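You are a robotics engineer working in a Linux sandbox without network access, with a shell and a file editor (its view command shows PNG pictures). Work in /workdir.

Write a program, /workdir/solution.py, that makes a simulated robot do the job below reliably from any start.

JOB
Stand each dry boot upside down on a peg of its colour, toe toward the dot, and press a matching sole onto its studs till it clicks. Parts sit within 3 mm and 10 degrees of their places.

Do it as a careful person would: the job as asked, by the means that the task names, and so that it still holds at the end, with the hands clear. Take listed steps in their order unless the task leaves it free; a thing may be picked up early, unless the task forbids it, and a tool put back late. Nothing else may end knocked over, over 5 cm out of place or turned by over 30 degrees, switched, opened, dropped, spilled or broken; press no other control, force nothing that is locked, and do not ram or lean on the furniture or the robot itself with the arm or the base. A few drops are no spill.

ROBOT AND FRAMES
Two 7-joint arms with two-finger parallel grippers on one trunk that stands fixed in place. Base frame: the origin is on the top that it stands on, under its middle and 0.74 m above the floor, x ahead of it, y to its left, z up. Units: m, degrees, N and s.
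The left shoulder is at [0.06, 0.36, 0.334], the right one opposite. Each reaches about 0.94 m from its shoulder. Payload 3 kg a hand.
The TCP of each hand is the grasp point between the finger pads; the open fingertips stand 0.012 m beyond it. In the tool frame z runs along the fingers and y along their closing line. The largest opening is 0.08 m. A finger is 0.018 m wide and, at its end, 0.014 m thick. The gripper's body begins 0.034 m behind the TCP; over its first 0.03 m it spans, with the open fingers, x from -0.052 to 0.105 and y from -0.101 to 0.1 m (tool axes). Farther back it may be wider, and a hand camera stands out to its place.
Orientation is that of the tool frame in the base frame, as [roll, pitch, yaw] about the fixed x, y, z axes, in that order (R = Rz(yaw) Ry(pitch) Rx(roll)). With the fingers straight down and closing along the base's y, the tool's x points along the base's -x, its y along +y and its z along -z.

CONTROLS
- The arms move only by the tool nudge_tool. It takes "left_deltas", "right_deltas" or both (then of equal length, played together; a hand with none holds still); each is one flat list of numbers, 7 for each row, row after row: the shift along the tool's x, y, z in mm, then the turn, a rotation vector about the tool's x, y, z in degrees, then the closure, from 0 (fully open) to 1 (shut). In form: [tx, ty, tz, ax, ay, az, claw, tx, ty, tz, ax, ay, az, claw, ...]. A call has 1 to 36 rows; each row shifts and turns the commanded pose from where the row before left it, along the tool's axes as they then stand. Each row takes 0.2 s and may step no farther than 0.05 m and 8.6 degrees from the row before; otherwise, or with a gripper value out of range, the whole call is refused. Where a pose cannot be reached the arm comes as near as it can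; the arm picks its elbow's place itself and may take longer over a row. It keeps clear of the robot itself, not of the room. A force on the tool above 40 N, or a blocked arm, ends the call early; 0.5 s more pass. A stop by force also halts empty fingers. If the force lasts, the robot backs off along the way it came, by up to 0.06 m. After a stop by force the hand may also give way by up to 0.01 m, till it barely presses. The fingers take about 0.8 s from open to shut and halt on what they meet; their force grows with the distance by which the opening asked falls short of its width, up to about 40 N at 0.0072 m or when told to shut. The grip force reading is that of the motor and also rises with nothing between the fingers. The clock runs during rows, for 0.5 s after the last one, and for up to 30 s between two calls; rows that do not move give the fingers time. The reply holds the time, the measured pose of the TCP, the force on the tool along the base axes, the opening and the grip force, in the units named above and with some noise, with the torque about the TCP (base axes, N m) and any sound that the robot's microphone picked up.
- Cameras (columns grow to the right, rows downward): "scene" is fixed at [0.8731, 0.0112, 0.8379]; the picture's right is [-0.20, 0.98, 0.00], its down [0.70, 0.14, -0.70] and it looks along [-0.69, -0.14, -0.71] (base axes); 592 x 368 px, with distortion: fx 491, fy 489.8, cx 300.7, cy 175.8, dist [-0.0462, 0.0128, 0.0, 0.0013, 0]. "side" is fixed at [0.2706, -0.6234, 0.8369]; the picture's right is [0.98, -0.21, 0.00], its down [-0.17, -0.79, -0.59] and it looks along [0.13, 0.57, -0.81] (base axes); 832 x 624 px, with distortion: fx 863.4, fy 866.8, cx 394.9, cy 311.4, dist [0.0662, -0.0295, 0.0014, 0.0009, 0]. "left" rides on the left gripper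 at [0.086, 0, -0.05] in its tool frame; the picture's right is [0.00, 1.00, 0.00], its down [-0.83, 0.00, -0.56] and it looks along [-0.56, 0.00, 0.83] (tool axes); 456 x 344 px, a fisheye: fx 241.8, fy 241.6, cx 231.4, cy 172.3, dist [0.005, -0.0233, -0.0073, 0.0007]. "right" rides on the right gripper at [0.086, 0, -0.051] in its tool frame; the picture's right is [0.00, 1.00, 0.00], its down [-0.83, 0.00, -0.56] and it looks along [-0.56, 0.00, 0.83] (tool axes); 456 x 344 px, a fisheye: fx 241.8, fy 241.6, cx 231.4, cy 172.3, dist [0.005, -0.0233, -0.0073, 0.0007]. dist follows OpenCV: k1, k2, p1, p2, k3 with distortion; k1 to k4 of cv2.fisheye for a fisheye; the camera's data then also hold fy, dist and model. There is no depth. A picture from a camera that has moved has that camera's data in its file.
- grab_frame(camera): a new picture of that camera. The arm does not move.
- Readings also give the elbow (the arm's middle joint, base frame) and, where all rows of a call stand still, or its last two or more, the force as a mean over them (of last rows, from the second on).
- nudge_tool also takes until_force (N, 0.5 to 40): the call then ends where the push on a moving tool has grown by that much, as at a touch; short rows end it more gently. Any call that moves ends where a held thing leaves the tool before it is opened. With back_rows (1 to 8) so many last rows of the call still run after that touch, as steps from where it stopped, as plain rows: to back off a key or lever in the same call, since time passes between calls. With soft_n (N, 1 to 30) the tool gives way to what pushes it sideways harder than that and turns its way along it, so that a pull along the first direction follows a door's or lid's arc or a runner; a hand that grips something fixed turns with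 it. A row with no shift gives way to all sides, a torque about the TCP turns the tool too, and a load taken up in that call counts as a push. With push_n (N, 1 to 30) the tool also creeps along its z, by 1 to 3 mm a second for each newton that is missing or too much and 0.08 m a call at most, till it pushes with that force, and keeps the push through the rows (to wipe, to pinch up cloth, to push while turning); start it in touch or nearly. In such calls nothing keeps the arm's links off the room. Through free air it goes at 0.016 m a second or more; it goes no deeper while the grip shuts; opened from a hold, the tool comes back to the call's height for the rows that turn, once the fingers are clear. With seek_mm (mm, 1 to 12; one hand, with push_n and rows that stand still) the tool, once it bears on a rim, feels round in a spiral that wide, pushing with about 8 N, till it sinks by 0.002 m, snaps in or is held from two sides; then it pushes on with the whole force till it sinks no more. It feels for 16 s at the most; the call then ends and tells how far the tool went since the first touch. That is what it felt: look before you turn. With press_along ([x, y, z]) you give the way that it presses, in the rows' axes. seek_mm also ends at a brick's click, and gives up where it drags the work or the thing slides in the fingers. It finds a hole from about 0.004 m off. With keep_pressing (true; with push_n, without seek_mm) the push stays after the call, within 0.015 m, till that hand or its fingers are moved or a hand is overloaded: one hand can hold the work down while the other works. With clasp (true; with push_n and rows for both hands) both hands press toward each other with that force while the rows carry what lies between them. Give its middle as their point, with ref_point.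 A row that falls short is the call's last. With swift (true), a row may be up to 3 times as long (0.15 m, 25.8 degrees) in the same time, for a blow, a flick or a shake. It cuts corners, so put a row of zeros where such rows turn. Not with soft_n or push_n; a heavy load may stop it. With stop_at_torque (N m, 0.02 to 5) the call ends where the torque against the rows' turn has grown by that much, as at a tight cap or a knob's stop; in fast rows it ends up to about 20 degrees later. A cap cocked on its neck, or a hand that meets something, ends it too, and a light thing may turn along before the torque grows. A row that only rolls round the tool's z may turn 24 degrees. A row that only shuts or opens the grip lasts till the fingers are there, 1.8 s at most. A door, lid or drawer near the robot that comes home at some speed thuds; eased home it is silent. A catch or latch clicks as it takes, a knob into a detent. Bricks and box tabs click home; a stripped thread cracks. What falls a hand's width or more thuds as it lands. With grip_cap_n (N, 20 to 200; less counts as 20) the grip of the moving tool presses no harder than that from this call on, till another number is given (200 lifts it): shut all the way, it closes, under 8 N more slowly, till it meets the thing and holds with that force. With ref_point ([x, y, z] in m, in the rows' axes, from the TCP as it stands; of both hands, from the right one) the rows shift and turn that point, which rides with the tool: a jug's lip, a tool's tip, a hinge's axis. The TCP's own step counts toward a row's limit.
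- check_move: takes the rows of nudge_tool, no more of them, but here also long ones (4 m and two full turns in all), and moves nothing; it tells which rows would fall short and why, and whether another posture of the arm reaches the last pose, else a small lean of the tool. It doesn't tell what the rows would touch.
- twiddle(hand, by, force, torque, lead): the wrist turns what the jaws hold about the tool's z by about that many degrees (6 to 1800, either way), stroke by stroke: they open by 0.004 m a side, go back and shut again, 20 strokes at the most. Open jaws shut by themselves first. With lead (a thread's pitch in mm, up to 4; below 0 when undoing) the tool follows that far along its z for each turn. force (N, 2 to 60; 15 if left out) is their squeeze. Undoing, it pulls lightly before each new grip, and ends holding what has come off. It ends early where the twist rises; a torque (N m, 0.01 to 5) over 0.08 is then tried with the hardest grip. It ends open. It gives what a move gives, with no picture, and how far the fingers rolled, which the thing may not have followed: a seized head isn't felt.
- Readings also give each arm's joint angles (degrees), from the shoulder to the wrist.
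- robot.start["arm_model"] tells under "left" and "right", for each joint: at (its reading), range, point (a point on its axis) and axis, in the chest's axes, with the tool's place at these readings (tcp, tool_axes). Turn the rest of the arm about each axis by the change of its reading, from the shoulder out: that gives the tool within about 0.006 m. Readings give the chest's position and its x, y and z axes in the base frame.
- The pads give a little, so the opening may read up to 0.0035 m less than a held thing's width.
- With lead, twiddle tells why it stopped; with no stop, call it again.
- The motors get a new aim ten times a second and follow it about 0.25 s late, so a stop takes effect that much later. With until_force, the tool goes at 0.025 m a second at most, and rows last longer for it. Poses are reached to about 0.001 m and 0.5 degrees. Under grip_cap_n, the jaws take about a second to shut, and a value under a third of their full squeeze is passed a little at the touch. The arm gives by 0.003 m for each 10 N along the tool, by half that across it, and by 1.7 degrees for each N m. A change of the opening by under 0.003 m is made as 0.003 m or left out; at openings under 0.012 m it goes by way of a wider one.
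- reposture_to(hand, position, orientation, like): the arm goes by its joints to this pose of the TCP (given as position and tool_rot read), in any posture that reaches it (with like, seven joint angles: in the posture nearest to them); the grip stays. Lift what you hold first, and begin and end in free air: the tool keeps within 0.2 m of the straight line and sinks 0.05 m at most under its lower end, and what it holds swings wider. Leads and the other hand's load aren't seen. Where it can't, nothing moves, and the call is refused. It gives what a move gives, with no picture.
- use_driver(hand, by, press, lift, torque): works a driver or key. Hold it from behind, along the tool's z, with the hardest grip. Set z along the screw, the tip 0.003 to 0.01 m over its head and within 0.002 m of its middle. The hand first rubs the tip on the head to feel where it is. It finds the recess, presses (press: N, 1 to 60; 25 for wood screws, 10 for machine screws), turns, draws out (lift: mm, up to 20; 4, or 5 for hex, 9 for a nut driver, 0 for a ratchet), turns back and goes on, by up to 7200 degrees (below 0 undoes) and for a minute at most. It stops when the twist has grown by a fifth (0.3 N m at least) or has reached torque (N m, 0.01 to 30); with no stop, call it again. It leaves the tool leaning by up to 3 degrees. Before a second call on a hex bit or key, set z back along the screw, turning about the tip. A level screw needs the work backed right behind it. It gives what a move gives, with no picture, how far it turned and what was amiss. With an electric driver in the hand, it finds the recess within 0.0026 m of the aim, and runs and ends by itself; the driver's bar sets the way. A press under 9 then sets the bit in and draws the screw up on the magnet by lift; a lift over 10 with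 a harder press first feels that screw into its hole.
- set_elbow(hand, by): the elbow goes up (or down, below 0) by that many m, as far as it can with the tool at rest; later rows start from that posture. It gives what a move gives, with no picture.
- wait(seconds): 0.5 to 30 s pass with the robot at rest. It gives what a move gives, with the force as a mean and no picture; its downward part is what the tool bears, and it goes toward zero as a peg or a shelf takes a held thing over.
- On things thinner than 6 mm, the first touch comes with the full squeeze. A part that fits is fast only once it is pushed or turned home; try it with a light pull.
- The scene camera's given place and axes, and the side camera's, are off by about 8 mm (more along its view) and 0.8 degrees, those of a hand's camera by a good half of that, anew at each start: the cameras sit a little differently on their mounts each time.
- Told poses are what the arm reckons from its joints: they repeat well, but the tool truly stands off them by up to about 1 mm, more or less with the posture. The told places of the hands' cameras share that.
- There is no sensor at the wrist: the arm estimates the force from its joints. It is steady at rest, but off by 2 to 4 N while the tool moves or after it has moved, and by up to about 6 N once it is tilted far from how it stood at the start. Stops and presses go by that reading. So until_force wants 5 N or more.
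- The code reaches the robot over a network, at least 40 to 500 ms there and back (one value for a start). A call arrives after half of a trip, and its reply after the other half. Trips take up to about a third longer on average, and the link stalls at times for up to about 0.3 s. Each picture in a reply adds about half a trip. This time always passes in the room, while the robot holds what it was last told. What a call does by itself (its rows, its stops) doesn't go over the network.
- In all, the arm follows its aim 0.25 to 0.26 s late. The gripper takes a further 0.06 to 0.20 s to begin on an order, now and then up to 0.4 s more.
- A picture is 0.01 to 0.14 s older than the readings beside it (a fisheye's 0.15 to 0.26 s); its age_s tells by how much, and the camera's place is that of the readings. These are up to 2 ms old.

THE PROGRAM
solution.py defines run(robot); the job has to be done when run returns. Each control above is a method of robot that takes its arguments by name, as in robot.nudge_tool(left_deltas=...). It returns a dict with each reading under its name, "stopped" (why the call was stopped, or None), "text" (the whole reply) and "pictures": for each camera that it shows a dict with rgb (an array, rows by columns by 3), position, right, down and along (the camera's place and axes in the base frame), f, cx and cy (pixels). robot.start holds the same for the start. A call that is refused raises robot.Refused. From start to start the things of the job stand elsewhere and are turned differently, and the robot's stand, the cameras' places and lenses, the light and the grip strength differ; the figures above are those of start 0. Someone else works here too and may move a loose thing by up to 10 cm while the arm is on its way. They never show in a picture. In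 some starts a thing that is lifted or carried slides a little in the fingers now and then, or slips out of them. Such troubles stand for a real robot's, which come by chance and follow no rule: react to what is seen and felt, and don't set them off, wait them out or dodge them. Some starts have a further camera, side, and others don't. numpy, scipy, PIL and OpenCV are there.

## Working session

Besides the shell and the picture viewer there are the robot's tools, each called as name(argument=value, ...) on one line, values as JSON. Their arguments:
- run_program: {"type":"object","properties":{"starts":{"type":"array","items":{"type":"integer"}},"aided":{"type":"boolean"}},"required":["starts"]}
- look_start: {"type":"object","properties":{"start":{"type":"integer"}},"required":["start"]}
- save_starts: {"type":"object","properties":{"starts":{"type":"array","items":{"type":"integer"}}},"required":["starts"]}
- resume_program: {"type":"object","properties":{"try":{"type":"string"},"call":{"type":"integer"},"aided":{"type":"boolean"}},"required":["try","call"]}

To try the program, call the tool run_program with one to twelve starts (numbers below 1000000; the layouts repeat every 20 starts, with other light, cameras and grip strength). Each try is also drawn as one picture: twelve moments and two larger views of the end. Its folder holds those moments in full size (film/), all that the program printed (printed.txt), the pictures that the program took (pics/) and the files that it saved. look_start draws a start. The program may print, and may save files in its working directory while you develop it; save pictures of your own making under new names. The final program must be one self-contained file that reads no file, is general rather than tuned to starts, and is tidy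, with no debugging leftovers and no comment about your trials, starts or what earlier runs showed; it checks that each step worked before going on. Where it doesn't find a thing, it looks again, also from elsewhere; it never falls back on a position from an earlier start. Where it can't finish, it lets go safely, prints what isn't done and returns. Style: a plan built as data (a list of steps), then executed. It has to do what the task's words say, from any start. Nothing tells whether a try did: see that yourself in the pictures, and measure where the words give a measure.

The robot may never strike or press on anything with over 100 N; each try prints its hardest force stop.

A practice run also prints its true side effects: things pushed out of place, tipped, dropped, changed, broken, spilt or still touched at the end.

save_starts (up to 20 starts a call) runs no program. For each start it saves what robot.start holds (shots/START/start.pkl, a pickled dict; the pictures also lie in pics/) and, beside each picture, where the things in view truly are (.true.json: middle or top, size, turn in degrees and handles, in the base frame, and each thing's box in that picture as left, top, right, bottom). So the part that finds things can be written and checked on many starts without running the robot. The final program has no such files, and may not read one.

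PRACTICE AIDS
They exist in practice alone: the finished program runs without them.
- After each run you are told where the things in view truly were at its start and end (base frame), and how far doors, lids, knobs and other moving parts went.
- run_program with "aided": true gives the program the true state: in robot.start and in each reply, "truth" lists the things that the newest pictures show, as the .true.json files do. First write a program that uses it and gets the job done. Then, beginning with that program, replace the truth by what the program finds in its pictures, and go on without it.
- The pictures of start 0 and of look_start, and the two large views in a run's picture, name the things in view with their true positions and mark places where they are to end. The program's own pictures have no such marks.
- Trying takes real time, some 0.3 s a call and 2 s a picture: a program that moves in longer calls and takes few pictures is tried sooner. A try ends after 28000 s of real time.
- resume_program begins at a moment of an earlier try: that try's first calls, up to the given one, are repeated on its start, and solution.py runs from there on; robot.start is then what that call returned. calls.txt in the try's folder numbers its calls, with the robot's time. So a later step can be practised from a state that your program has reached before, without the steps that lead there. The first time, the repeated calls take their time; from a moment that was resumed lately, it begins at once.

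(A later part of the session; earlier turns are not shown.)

View /workdir/pics/v.png

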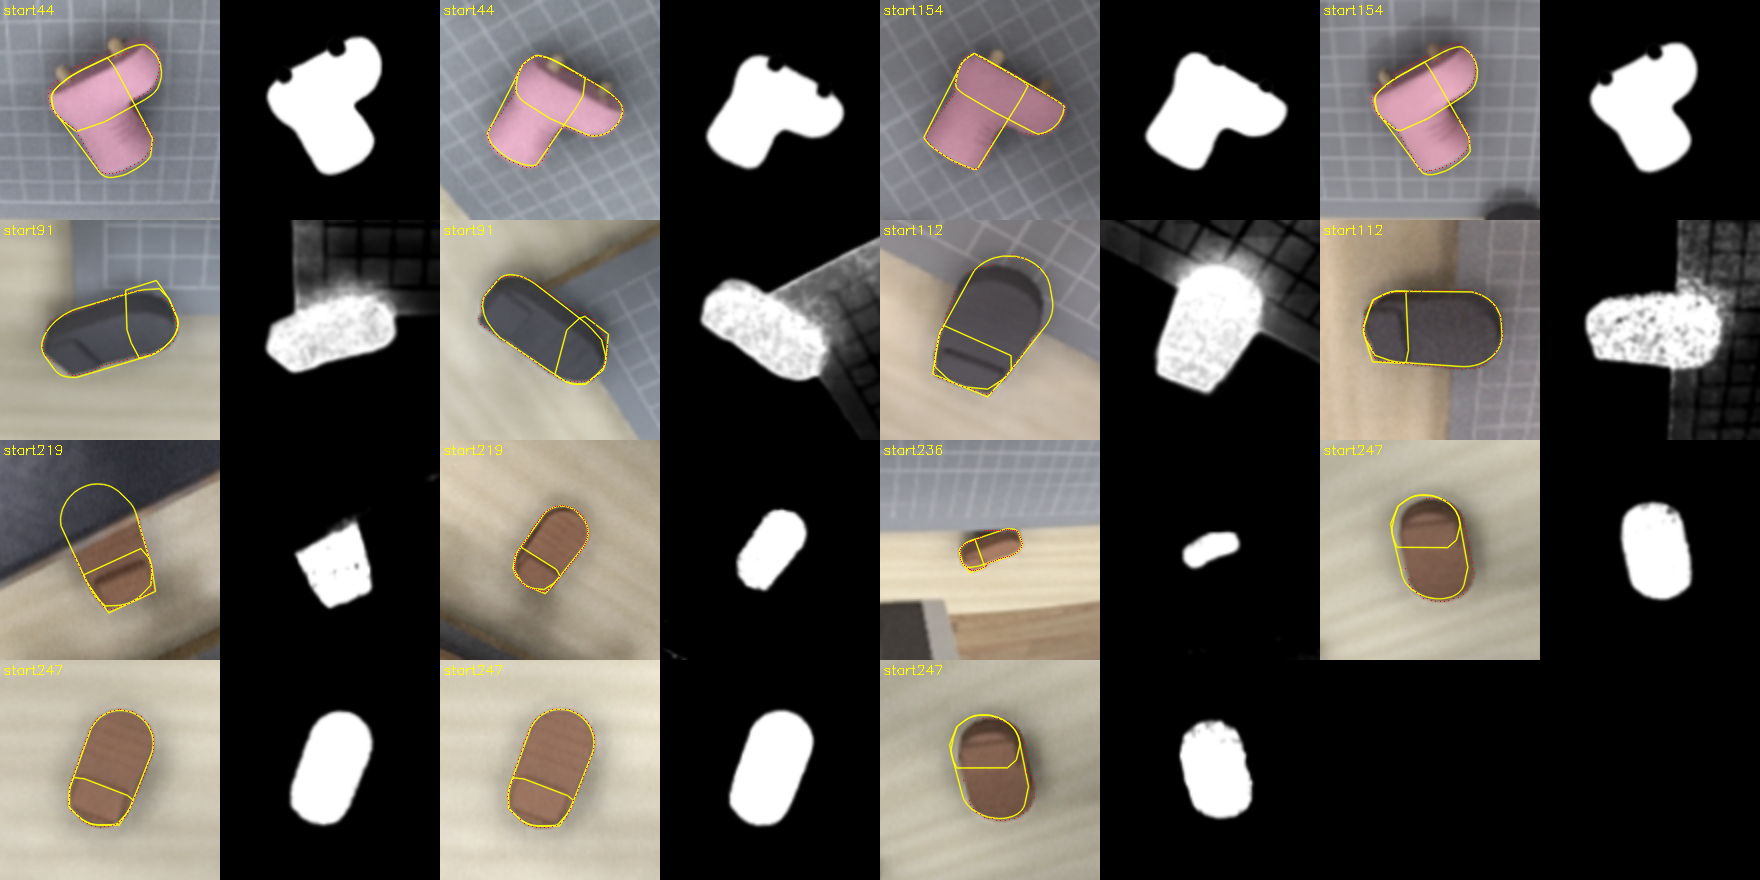

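```bash
cd /workdir && wc -l dev/p*.py && cat dev/p1_geom.py dev/p2_arm.py
```

```text
  531 dev/p10_job.py
  105 dev/p1_geom.py
  124 dev/p2_arm.py
  145 dev/p3_see.py
  145 dev/p4_fit.py
  262 dev/p5_room.py
  211 dev/p6_hand.py
  138 dev/p7_find.py
  122 dev/p8_parts.py
  212 dev/p9_grip.py
 1995 total
import collections
import contextlib
import copy
import functools
import itertools
import math

import cv2
import numpy as np
from scipy.ndimage import convolve1d, gaussian_filter1d
from scipy.optimize import least_squares
from scipy.spatial.distance import cdist
from scipy.spatial.transform import Rotation

X, Y, Z = np.eye(3)
DOWN = np.diag([-1.0, 1.0, -1.0])
HANDS = ("left", "right")


def unit(v):
    return v / (np.linalg.norm(v, axis=-1, keepdims=True) + 1e-12)


def turn(axis, degrees):
    """Rotation matrix (or a stack of them) about one axis."""
    return Rotation.from_rotvec(np.radians(degrees)[..., None] * np.asarray(axis)).as_matrix()


def frame(rot=None, pos=None):
    pose = np.eye(4)
    if rot is not None:
        pose[:3, :3] = rot
    if pos is not None:
        pose[:3, 3] = pos
    return pose


def inverse(pose):
    return frame(pose[:3, :3].T, -pose[:3, :3].T @ pose[:3, 3])


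def carry(pose, points):
    return np.asarray(points) @ pose[:3, :3].T + pose[:3, 3]


def shifted(pose, by):
    return frame(pos=by) @ pose


def backed(pose, distance):
    """The pose drawn back along its own z."""
    return pose @ frame(pos=-distance * Z)


def twist(six):
    return frame(Rotation.from_rotvec(six[3:]).as_matrix(), six[:3])


def untwist(pose):
    return np.r_[pose[:3, 3], Rotation.from_matrix(pose[:3, :3]).as_rotvec()]


def gap(a, b):
    """Distance (m) and angle (degrees) between two poses."""
    six = untwist(inverse(a) @ b)
    return np.linalg.norm(six[:3]), math.degrees(np.linalg.norm(six[3:]))


def heading(v):
    return math.degrees(math.atan2(v[1], v[0]))


def between(a, b, share):
    """The pose that lies a share of the way from a to b."""
    return a @ twist(share * untwist(inverse(a) @ b))


def balls(a, b, radius, count):
    """A capsule as a row of balls: x, y, z, radius."""
    return np.c_[np.linspace(a, b, count), np.full(count, radius)]


def carry_balls(poses, outline):
    """Balls as they lie at a pose, or at each of a stack of poses."""
    places = outline[:, :3] @ np.swapaxes(poses[..., :3, :3], -1, -2) + poses[..., None, :3, 3]
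    return np.concatenate([places, np.broadcast_to(outline[:, 3:], places.shape[:-1] + (1,))], -1)


def ball_distance(points, outline):
    if not len(outline):
        return np.ones(points.shape[:-1])
    return (cdist(points.reshape(-1, 3), outline[:, :3]) - outline[:, 3]).min(1).reshape(points.shape[:-1])


def box_distance(points, middle, half):
    q = np.abs(points - middle) - half
    return np.linalg.norm(np.maximum(q, 0), axis=-1) + np.minimum(q.max(axis=-1), 0)


def rod_distance(points, a, b, radius):
    a, b = np.asarray(a), np.asarray(b)
    s = np.clip((points - a) @ (b - a) / ((b - a) @ (b - a)), 0, 1)
    return np.linalg.norm(points - a - s[..., None] * (b - a), axis=-1) - radius


# ---------------------------------------------------------------- the arms

CAMERA_IN_TOOL = np.array([0.086, 0.0, -0.05])
HAND_BALLS = np.vstack([
    balls([0, -0.083, -0.053], [0, 0.083, -0.053], 0.022, 9),
    balls([0, -0.078, -0.075], [0, 0.078, -0.075], 0.027, 7),
    balls([0, 0, -0.100], [0, 0, -0.150], 0.046, 3),
    balls([-0.034, 0, -0.052], [-0.034, 0, -0.070], 0.024, 2),
    balls([0.030, 0, -0.098], [0.072, 0, -0.074], 0.010, 3),
    balls([-0.046, -0.046, -0.124], [-0.046, 0.046, -0.124], 0.026, 2),
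    balls([0, -0.086, -0.106], [0, 0.086, -0.106], 0.017, 2),
    [[0.096, 0, -0.063, 0.021]]])


def finger_balls(opening):
    tip = [(x, y, z, 0.002) for x in (-0.007, 0, 0.007) for y in (0.002, 0.012) for z in (0.010, 0.003, -0.004)]
    finger = np.array(tip + [(0, 0.011, -0.013, 0.009), (0, 0.018, -0.024, 0.010)]) + [0, opening / 2, 0, 0]
    return np.vstack([finger, finger * [1, -1, 1, 1]])


def angle_about(axis, a, b):
    """The turn about axis (degrees) that takes a toward b."""
    a = a - (a @ axis)[..., None] * axis
    b = b - (b @ axis)[..., None] * axis
    return np.degrees(np.arctan2(np.cross(a, b) @ axis, np.sum(a * b, -1)))


def two_turns(first, second, a, b, branch):
    """Angles such that turn(first) @ turn(second) @ a = b, for two square axes."""
    along_first, along_second = b @ first, a @ second
    rest = np.sum(b * b, -1) - along_first ** 2 - along_second ** 2
    middle = (along_first[..., None] * first + along_second[..., None] * second
              + (branch * np.sqrt(np.maximum(rest, 0)))[..., None] * np.cross(first, second))
    return angle_about(first, middle, b), angle_about(second, a, middle), rest > 0


class Arm:
    """Kinematics and outline of one arm, from the model that the robot gives."""

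    def __init__(self, model, chest):
        self.at = np.array(model["at"])
        self.low, self.high = np.array(model["range"]).T
        self.point = carry(chest, model["point"])
        self.axis = unit(np.array(model["axis"]) @ chest[:3, :3].T)
        axes = Rotation.from_matrix(np.array(model["tool_axes"]).T).as_matrix()
        self.tool = chest @ frame(axes, model["tcp"])
        self.shoulder, upper, elbow, self.wrist = self.point[1], self.point[2], self.point[3], self.point[4]
        forearm = self.axis[4] * np.sign(self.axis[4] @ (self.wrist - elbow))
        across, flange = -np.sign(self.shoulder[1]) * self.axis[5], self.point[6]
        back = -self.tool[:3, 2]
        self.links = [
            (1, balls(self.shoulder - 0.065 * self.axis[1], self.shoulder + 0.065 * self.axis[1], 0.062, 3)),
            (2, balls(0.7 * self.shoulder + 0.3 * upper, 0.2 * self.shoulder + 0.8 * upper, 0.062, 4)),
            (3, balls(elbow - 0.055 * self.axis[3], elbow + 0.055 * self.axis[3], 0.058, 3)),
            (4, balls(self.wrist - 0.31 * forearm, self.wrist - 0.20 * forearm, 0.060, 3)),
            (4, balls(self.wrist - 0.17 * forearm + 0.05 * across, self.wrist - 0.05 * forearm + 0.085 * across, 0.038, 3)),
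            (5, balls(self.wrist - 0.005 * across, self.wrist + 0.08 * across, 0.052, 3)),
            (5, balls(flange + 0.09 * back, flange + 0.145 * back, 0.048, 2))]
        foot = self.shoulder * [1, 1, 0]
        self.column = np.vstack([balls(foot + 0.13 * Z, foot + 0.28 * Z, 0.060, 5),
                                 balls(foot + 0.03 * Z, foot + 0.03 * Z - 0.07 * X, 0.080, 3),
                                 balls(foot + 0.08 * Z, foot + 0.07 * Z - 0.04 * X, 0.066, 2)])

    def guard_distance(self, points):
        """Distance to the zone round either arm's column that the robot keeps its hands out of."""
        foot, points = np.abs(self.shoulder) * [1, 1, 0] + 0.04 * Z, np.where(Y > 0, np.abs(points), points)
        return np.minimum(rod_distance(points, foot, foot + 0.26 * Z, 0.108), rod_distance(points, foot - 0.05 * X, foot - 0.15 * X, 0.125))

    def joint(self, index, degrees):
        rot = turn(self.axis[index], degrees)
        pose = np.tile(np.eye(4), rot.shape[:-2] + (1, 1))
        pose[..., :3, :3] = rot
        pose[..., :3, 3] = self.point[index] - rot @ self.point[index]
        return pose

    def chain(self, joints):
        return list(itertools.accumulate(
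            (self.joint(i, joints[..., i] - self.at[i]) for i in range(7)), np.matmul))

    def reach(self, joints):
        return self.chain(joints)[-1] @ self.tool

    def outline(self, joints):
        """Balls round the links, for each of a stack of postures."""
        chain = self.chain(joints)
        return np.concatenate([carry_balls(chain[index], part) for index, part in self.links], -2)

    def postures(self, pose, step=4.0):
        """All joint angles that reach a pose, sampled along the last joint."""
        last = np.arange(self.low[6], self.high[6], step) - self.at[6]
        rest = pose @ inverse(self.tool) @ self.joint(6, -last)
        wrist = rest[:, :3, :3] @ self.wrist + rest[:, :3, 3]
        a, b = self.wrist - self.point[3], self.shoulder - self.point[3]
        cosine = (a @ a + b @ b - np.sum((wrist - self.shoulder) ** 2, 1)) / (2 * np.linalg.norm(a) * np.linalg.norm(b))
        bend = angle_about(self.axis[3], a, b) - np.degrees(np.arccos(np.clip(cosine, -1, 1)))
        seen_from_hand = np.einsum("nji,nj->ni", rest[:, :3, :3], self.shoulder - wrist)
        seen_from_forearm = turn(self.axis[3], -bend) @ b - a
        found = []
        for wrist_branch, shoulder_branch in itertools.product((1, -1), repeat=2):
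            j5, j6, ok = two_turns(self.axis[4], self.axis[5], seen_from_hand, seen_from_forearm, wrist_branch)
            lower = turn(self.axis[3], bend) @ turn(self.axis[4], j5) @ turn(self.axis[5], j6)
            upper = rest[:, :3, :3] @ lower.transpose(0, 2, 1)
            j1, j2, _ = two_turns(self.axis[0], self.axis[1], np.broadcast_to(self.axis[2], wrist.shape),
                                  upper @ self.axis[2], shoulder_branch)
            roll = (turn(self.axis[0], j1) @ turn(self.axis[1], j2)).transpose(0, 2, 1) @ upper
            j3 = angle_about(self.axis[2], self.axis[1], roll @ self.axis[1])
            found.append(np.c_[j1, j2, j3, bend, j5, j6, last][ok & (np.abs(cosine) < 1)])
        middle = (self.low + self.high) / 2
        joints = (np.vstack(found) + self.at - middle + 180) % 360 - 180 + middle
        return joints[self.slack(joints) > 0]

    def agility(self, joints):
        """How freely the tool can be moved in its worst direction; nought in a singular posture."""
        chain = np.stack(self.chain(joints), -3)
        axes = np.einsum("...jab,jb->...ja", chain[..., :3, :3], self.axis)
        points = np.einsum("...jab,jb->...ja", chain[..., :3, :3], self.point) + chain[..., :3, 3]
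        tip = (chain[..., 6, :, :] @ self.tool)[..., None, :3, 3]
        return np.linalg.svd(np.concatenate([np.cross(axes, tip - points), 0.3 * axes], -1), compute_uv=False)[..., -1]

    def slack(self, joints):
        """Degrees to the nearest joint limit."""
        return np.minimum(joints - self.low, self.high - joints).min(-1)
```

```bash
cd /workdir && cat dev/p3_see.py dev/p4_fit.py
```

```text
# ---------------------------------------------------------------- pictures


class Camera:
    """Where a hand's camera sits in the tool's frame, and the tint that the grey mat has in it."""

    def __init__(self, mount):
        self.mount, self.told_mount, self.white = mount, mount, np.zeros(2, np.float32)


def sample(image, pixels):
    """The image's values at a table of pixels; nought outside it."""
    pixels = np.asarray(pixels, np.float32)
    return cv2.remap(image, pixels[..., 0], pixels[..., 1], cv2.INTER_LINEAR)


def ramp(value, low, high):
    return np.clip((value - low) / (high - low), 0, 1)


class View:
    """One picture of a hand camera, placed by the tool's pose and the camera's mount."""

    def __init__(self, picture, tool, opening, camera):
        self.rgb = picture["rgb"].astype(np.float32)
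        self.focal = np.array([picture["f"], picture["fy"]])
        self.middle = np.array([picture["cx"], picture["cy"]])
        self.lens = np.r_[np.array(picture["dist"])[::-1], 1.0]
        self.tool, self.opening, self.camera = tool, opening, camera
        logs = np.log(cv2.GaussianBlur(self.rgb, (0, 0), 0.8) + 4)
        self.raw_tint, self.light = logs[..., ::2] - logs[..., 1:2], logs.mean(-1)

    @property
    def axes(self):
        return self.tool[:3, :3] @ self.camera.mount[:3, :3]

    @property
    def eye(self):
        return carry(self.tool, self.camera.mount[:3, 3])

    @property
    def tint(self):
        """Log red over green and log blue over green, against the mat's."""
        return self.raw_tint - self.camera.white

    def pixel_size(self, point):
        return np.linalg.norm(point - self.eye) / self.focal[0]

    def project(self, points):
        q = (np.asarray(points) - self.eye) @ self.axes
        radius = np.hypot(q[..., 0], q[..., 1]) + 1e-12
        angle = np.minimum(np.arctan2(radius, q[..., 2]), 1.35)
        return q[..., :2] * (angle * np.polyval(self.lens, angle ** 2) / radius)[..., None] * self.focal + self.middle

    def rays(self, pixels):
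        m = (np.asarray(pixels) - self.middle) / self.focal
        bent = np.linalg.norm(m, axis=-1) + 1e-12
        angle = bent
        for _ in range(10):
            angle = np.minimum(bent / np.polyval(self.lens, angle ** 2), 1.35)
        return np.concatenate([m * (np.sin(angle) / bent)[..., None], np.cos(angle)[..., None]], -1) @ self.axes.T

    def on_level(self, pixels, z):
        rays = self.rays(pixels)
        return self.eye + rays * ((z - self.eye[2]) / np.minimum(rays[..., 2], -1e-3))[..., None]

    def free(self):
        """Where the picture shows the room, and not the fingers or the lens's rim."""
        rows, columns = self.rgb.shape[:2]
        v, u = np.mgrid[:rows, :columns]
        mask = (np.hypot(u - self.middle[0], v - self.middle[1]) < 0.98 * self.focal[0]).astype(np.uint8)
        mask[:2], mask[:, :2], mask[:, -2:], mask[int(0.92 * rows):] = 0, 0, 0, 0
        pieces = [[(0, 0.012), (0.014, 0.012), (0, -0.007), (0.014, -0.007)],
                  [(0.004, -0.005), (0.014, -0.003), (0.012, -0.021), (0.026, -0.021)],
                  [(0.010, -0.019), (0.027, -0.019), (0, -0.04), (0.027, -0.04)]]
        for side, piece in itertools.product((-1, 1), pieces):
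            corners = [(x, side * (self.opening / 2 + y), z) for y, z in piece for x in (-0.0105, 0.0105)]
            hull = cv2.convexHull(np.round(self.project(carry(self.tool, corners))).astype(np.int32))
            cv2.fillConvexPoly(mask, hull, 0)
        return cv2.erode(mask, np.ones((5, 5), np.uint8))

    def without(self, parts):
        """A copy of the view in which the pixels that some parts cover do not count."""
        view = copy.copy(self)
        for part in parts:
            view.free = view.free * (1 - cv2.dilate(part.kind.silhouette(part.pose, view), np.ones((5, 5))))
        return view

    def sees(self, points):
        return sample(self.free, self.project(points).reshape(1, -1, 2))[0] > 0

    def likeness(self, colour, dark=None):
        """From 0 to 1, how much each pixel has a colour; dark is the log brightness of black."""
        red, blue = np.moveaxis(self.tint, -1, 0)
        if colour == "blue":
            return ramp(-red, 0.03, 0.12) * ramp(blue, -0.14, -0.02)
        if colour == "pink":
            return ramp(red, 0.10, 0.28) * ramp(blue, -0.20, -0.02)
        if colour == "brown":
            return ramp(red, 0.16, 0.32) * ramp(red + blue, -0.07, 0.04) * ramp(-blue, 0.06, 0.20)
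        if colour == "wood":
            return ramp(red, 0.12, 0.22) * ramp(-blue, 0.18, 0.28)
        if colour == "mark":
            return ramp(blue, -0.32, 0.0)
        if colour == "mat":
            return ramp(-np.abs(red), -0.08, -0.04) * ramp(-np.abs(blue), -0.12, -0.03)
        if dark is None:
            size = int(0.05 / self.pixel_size(self.on_level(self.middle, 0))) + 9
            dark = cv2.morphologyEx(cv2.erode(self.light, np.ones((3, 3))), cv2.MORPH_CLOSE, np.ones((size, size))) - 0.45
        return (ramp(dark - self.light, -0.45, 0) * ramp(blue, -0.14, -0.02) * ramp(-red, -0.2, -0.1)
                * ramp(red, -0.09, -0.03) * (0.4 + 0.6 * ramp(red, -0.01, 0.04)))

    def edges(self, likeness, pixels, outward, reach):
        """Near each pixel, along outward: where a thing of the likeness ends, and whether that was seen well."""
        steps = np.arange(-reach - 4, reach + 4.1, 0.5)
        lines = pixels[:, None] + steps[:, None] * outward[:, None]
        like = sample(likeness.astype(np.float32), lines)
        colours = np.log(sample(self.rgb, lines) + 4)
        colours = colours - 0.6 * colours.mean(-1, keepdims=True)
        drop = convolve1d(like, np.r_[-np.ones(7), 0, np.ones(7)] / 7, axis=1)
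        sharp = np.linalg.norm(gaussian_filter1d(colours, 1.8, axis=1, order=1), axis=-1)
        merit = np.maximum(drop, 0) * np.sqrt(sharp) * np.exp(-0.5 * (steps / (1.2 * reach)) ** 2) * (np.abs(steps) <= reach)
        best = merit.argmax(1)
        pixels = pixels + steps[best, None] * outward
        seen = (drop[np.arange(len(best)), best] > 0.12) & (np.abs(steps[best]) < reach)
        lines = pixels[:, None] + np.linspace(-3, 3, 25)[:, None] * outward[:, None]
        colours = sample(self.rgb, lines)
        colours = colours - 0.6 * colours.mean(-1, keepdims=True)
        inside, outside = colours[:, :4].mean(1), colours[:, -4:].mean(1)
        contrast = np.linalg.norm(inside - outside, axis=1)
        share = np.einsum("nsc,nc->ns", colours - outside[:, None], inside - outside) / (contrast[:, None] ** 2 + 1e-6)
        pixels = pixels + (0.25 * ramp(share, 0.25, 0.75).sum(1) - 3.125)[:, None] * outward
        return pixels, seen & (contrast > 4) & (sample(self.free, lines).min(1) > 0)

    def disc_edges(self, likeness, centre, radius, reach):
        """Pixels on the rim of a level disc."""
        angles = np.linspace(0, 2 * np.pi, 28, endpoint=False)
        rim = self.project(centre + radius * np.c_[np.cos(angles), np.sin(angles), 0 * angles])
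        outward = unit(np.roll(rim, 1, 0) - np.roll(rim, -1, 0))[:, ::-1] * [1, -1]
        outward *= np.sign(np.sum(outward * (rim - rim.mean(0))))
        pixels, seen = self.edges(likeness, rim, outward, max(2, round(reach / self.pixel_size(centre))))
        return pixels[seen]


# ---------------------------------------------------------------- the parts' shapes


def boot_distance(points, shape):
    """Distance (m) to a boot: x toward the toe, z from the underside up the shaft's axis."""
    heel, toe, heel_long, toe_long, heel_wide, toe_wide, heel_high, toe_high, heel_z, toe_z, \
        ankle_long, rim_long, ankle_wide, rim_wide, height, blend = shape
    x, y, z = np.moveaxis(points * 1000, -1, 0)
    s = np.clip((x - heel) / (toe - heel), 0, 1)
    long, wide = heel_long + s * (toe_long - heel_long), heel_wide + s * (toe_wide - heel_wide)
    high = heel_high + s * (toe_high - heel_high)
    a, b, c = (x - heel - s * (toe - heel)) / long, y / wide, (z - heel_z - s * (toe_z - heel_z)) / high
    norm = np.sqrt(a * a + b * b + c * c) + 1e-9
    foot = (norm - 1) * norm / np.sqrt((a / long) ** 2 + (b / wide) ** 2 + (c / high) ** 2 + 1e-12)
    s = np.clip(2 * z / height - 1, 0, 1)
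    long, wide = ankle_long + s * (rim_long - ankle_long), ankle_wide + s * (rim_wide - ankle_wide)
    norm = np.hypot(x / long, y / wide) + 1e-9
    shaft = np.maximum((norm - 1) * norm / (np.hypot(x / long ** 2, y / wide ** 2) + 1e-9), 0.2 * height - z)
    body = np.minimum(foot, shaft) - np.maximum(blend - np.abs(foot - shaft), 0) ** 2 / (4 * blend)
    return np.maximum(body, np.abs(z - height / 2) - height / 2) / 1000


def sole_distance(points, shape):
    """Distance (m) to a sole: x toward the toe, z from the middle of its holed side to the tread."""
    length, heel_radius, toe_radius, thick, block_back, block_front, block_wide, height = shape
    x, y, z = np.moveaxis(points * 1000, -1, 0)
    heel, toe = heel_radius - length / 2, length / 2 - toe_radius
    s = np.clip((x - heel) / (toe - heel), 0, 1)
    rim = np.hypot(x - heel - s * (toe - heel), y) - heel_radius - s * (toe_radius - heel_radius)
    slab = np.maximum(rim, np.abs(z - thick / 2) - thick / 2)
    block = np.maximum(np.maximum(x - block_front, block_back - x), np.abs(y) - block_wide)
    return np.minimum(slab, np.maximum(block, np.maximum(z - height, 2 - z))) / 1000


def graze(distance, middle, eyes, rays):
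    """For each ray in a part's frame: how near it comes to the surface, and where."""
    depth = np.sum((middle - eyes) * rays, 1)
    for span, count in ((0.026, 19), (0.003, 9), (0.0007, 5)):
        depths = depth[:, None] + np.linspace(-span, span, count)
        near = distance(eyes[:, None] + depths[..., None] * rays[:, None])
        depth = depths[np.arange(len(depth)), near.argmin(1)]
    return near.min(1), eyes + depth[:, None] * rays


class Kind:
    """A sort of part: its colour, its shape, and the x of its two studs or holes."""

    def __init__(self, colour, distance, shape, width, joints):
        self.colour, self.width, self.joints = colour, width, np.array(joints)
        self.distance = functools.partial(distance, shape=shape)
        self.is_boot = distance is boot_distance
        self.name = colour + (" boot" if self.is_boot else " sole")
        grid = np.mgrid[-24:32:0.8, -14:14:0.8, -1:42:0.8].reshape(3, -1).T / 1000
        depth = self.distance(grid)
        self.middle = grid[depth < 0].mean(0)
        self.filling = np.random.default_rng(0).permutation(grid[(depth < -0.0005) & (depth > -0.002)])[:70]
        skin = grid[np.abs(depth) < 0.0006]
        skin = skin - self.distance(skin)[:, None] * self.normals(skin)
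        radius = width / 2
        if self.is_boot:
            self.height, toe = shape[14] / 1000, (shape[1] + shape[3]) / 1000
            pieces = skin[:, 2] < 0.65 * width, skin[:, 0] < radius
            self.balls = np.vstack([balls(0.006 * Z, (self.height - 0.007) * Z, radius, 4),
                                    balls([radius / 2, 0, 0.006], [toe - radius, 0, 0.006], radius, 2)])
            self.rests = turn(X, 90), turn(X, -90), turn(X, 180), turn(Y, -90)
        else:
            self.height, self.length = shape[7] / 1000, shape[0] / 1000
            end = self.length / 2 - 0.007
            pieces = skin[:, 2] < shape[3] / 1000 + 0.0001, skin[:, 0] < shape[5] / 1000
            self.balls = np.vstack([balls([-end, y, 0.0055], [end, y, 0.0055], 0.0055, 5)
                                    for y in (radius - 0.0055, 0.0055 - radius)])
            self.rests = np.eye(3), turn(X, 180) @ turn(Y, -6), turn(X, 90), turn(X, -90)
        ways = unit(np.random.default_rng(0).normal(size=(3, 400)).T)
        self.hulls = [skin[piece][np.unique((skin[piece] @ ways.T).argmax(0))] for piece in pieces]

    def normals(self, points):
        nudge = 2e-4 * np.eye(3)
        return unit(self.distance(points[:, None] + nudge) - self.distance(points[:, None] - nudge))

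    def lowest(self, pose):
        return carry(pose, np.vstack(self.hulls))[:, 2].min()

    def silhouette(self, pose, view):
        mask = np.zeros(view.light.shape, np.uint8)
        for hull in self.hulls:
            corners = np.round(16 * view.project(carry(pose, hull))).astype(np.int32)
            cv2.fillConvexPoly(mask, cv2.convexHull(corners), 1, shift=4)
        return mask


BLUE = Kind("blue", boot_distance, (-0.6, 17.6, 13.2, 11.6, 11.5, 11.5, 11.3, 11.2, 6.5, 5.4,
                                    10.9, 12.4, 11.0, 11.2, 39.7, 3.1), 0.022, (-0.0033, 0.0182))
PINK = Kind("pink", boot_distance, (0.0, 14.8, 11.3, 9.7, 9.5, 9.3, 9.5, 9.5, 4.9, 4.4,
                                    9.0, 10.3, 9.0, 9.5, 30.5, 3.8), 0.018, (-0.0027, 0.0151))
BLACK = Kind("black", sole_distance, (44.0, 11.5, 12.15, 7.1, -19.0, -8.0, 9.0, 10.4), 0.024, (-0.0117, 0.0097))
BROWN = Kind("brown", sole_distance, (36.6, 9.55, 10.1, 7.1, -15.7, -6.7, 7.4, 10.4), 0.020, (-0.0097, 0.0081))
KINDS = BLUE, PINK, BLACK, BROWN
BOOT_FOR = {"blue": BLUE, "pink": PINK}
SOLE_FOR = {"blue": BLACK, "pink": BROWN}


def edge_rays(kind, pose, views, reach):
    """Eyes and rays of the edges found near the outline that the part has at a pose, and how many were sought."""
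    eyes, rays, sought = [np.zeros((0, 3))], [np.zeros((0, 3))], 0
    for view in views:
        mask = kind.silhouette(pose, view)
        inner = (mask * view.free) > 0
        if inner.sum() < 30:
            continue
        line = max(cv2.findContours(mask, cv2.RETR_EXTERNAL, cv2.CHAIN_APPROX_NONE)[0], key=len)[:, 0]
        line = gaussian_filter1d(line.astype(float), 1.5, axis=0, mode="wrap")
        outward = unit(np.roll(line, -2, 0) - np.roll(line, 2, 0))[:, ::-1] * [-1, 1]
        every = 1 + len(line) // 130
        line, outward = line[::every], outward[::every]
        likeness = view.likeness(kind.colour, np.percentile(view.light[inner], 60))
        pixels, seen = view.edges(likeness, line, outward, max(2, round(reach / view.pixel_size(pose[:3, 3]))))
        rays.append(view.rays(pixels[seen]))
        eyes.append(np.tile(view.eye, (seen.sum(), 1)))
        sought += (sample(view.free, (line + 3 * outward)[None]) * sample(view.free, (line - 3 * outward)[None]) > 0).sum()
    return np.vstack(eyes), np.vstack(rays), sought


def fit(kind, prior, spread, views, reach=0.004):
    """The pose whose outline lies on the edges, and how well (0 to 1).

    spread is the prior's, in mm and degrees along and about the part's axes. Blur makes a part seem
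    a little fatter or thinner, which is fitted along."""
    stiffness = np.diag(1 / np.r_[np.array(spread[:3]) / 1000, np.radians(spread[3:]), 0.0002] ** 2)
    pose, fatter = prior, 0.0
    for reach, scales in ((reach, (reach, reach / 2, 0.0015)), (0.0025, (0.0015, 0.001, 0.0007)), (0.0015, (0.0007, 0.0005, 0.0005))):
        eyes, rays, sought = edge_rays(kind, pose, views, reach)
        if len(rays) < 12:
            return pose, 0.0
        for scale in scales:
            miss, points = graze(kind.distance, kind.middle, carry(inverse(pose), eyes), rays @ pose[:3, :3])
            miss, normals = miss - fatter, kind.normals(points)
            slope = -np.c_[normals, np.cross(points, normals), np.ones(len(miss))]
            weight = 1 / (1 + (miss / scale) ** 2) ** 2 / 0.0007 ** 2
            pull = slope.T @ (weight * miss) + stiffness @ np.r_[untwist(inverse(prior) @ pose), fatter]
            step = -np.linalg.solve(slope.T @ (weight[:, None] * slope) + stiffness, pull)
            pose, fatter = pose @ twist(step[:6]), fatter + step[6]
    grain = 0.0002 + 0.001 * np.linalg.norm(eyes - pose[:3, 3], axis=1)
    return pose, np.sum(1 / (1 + (miss / grain) ** 2)) / max(sought, len(miss))
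```

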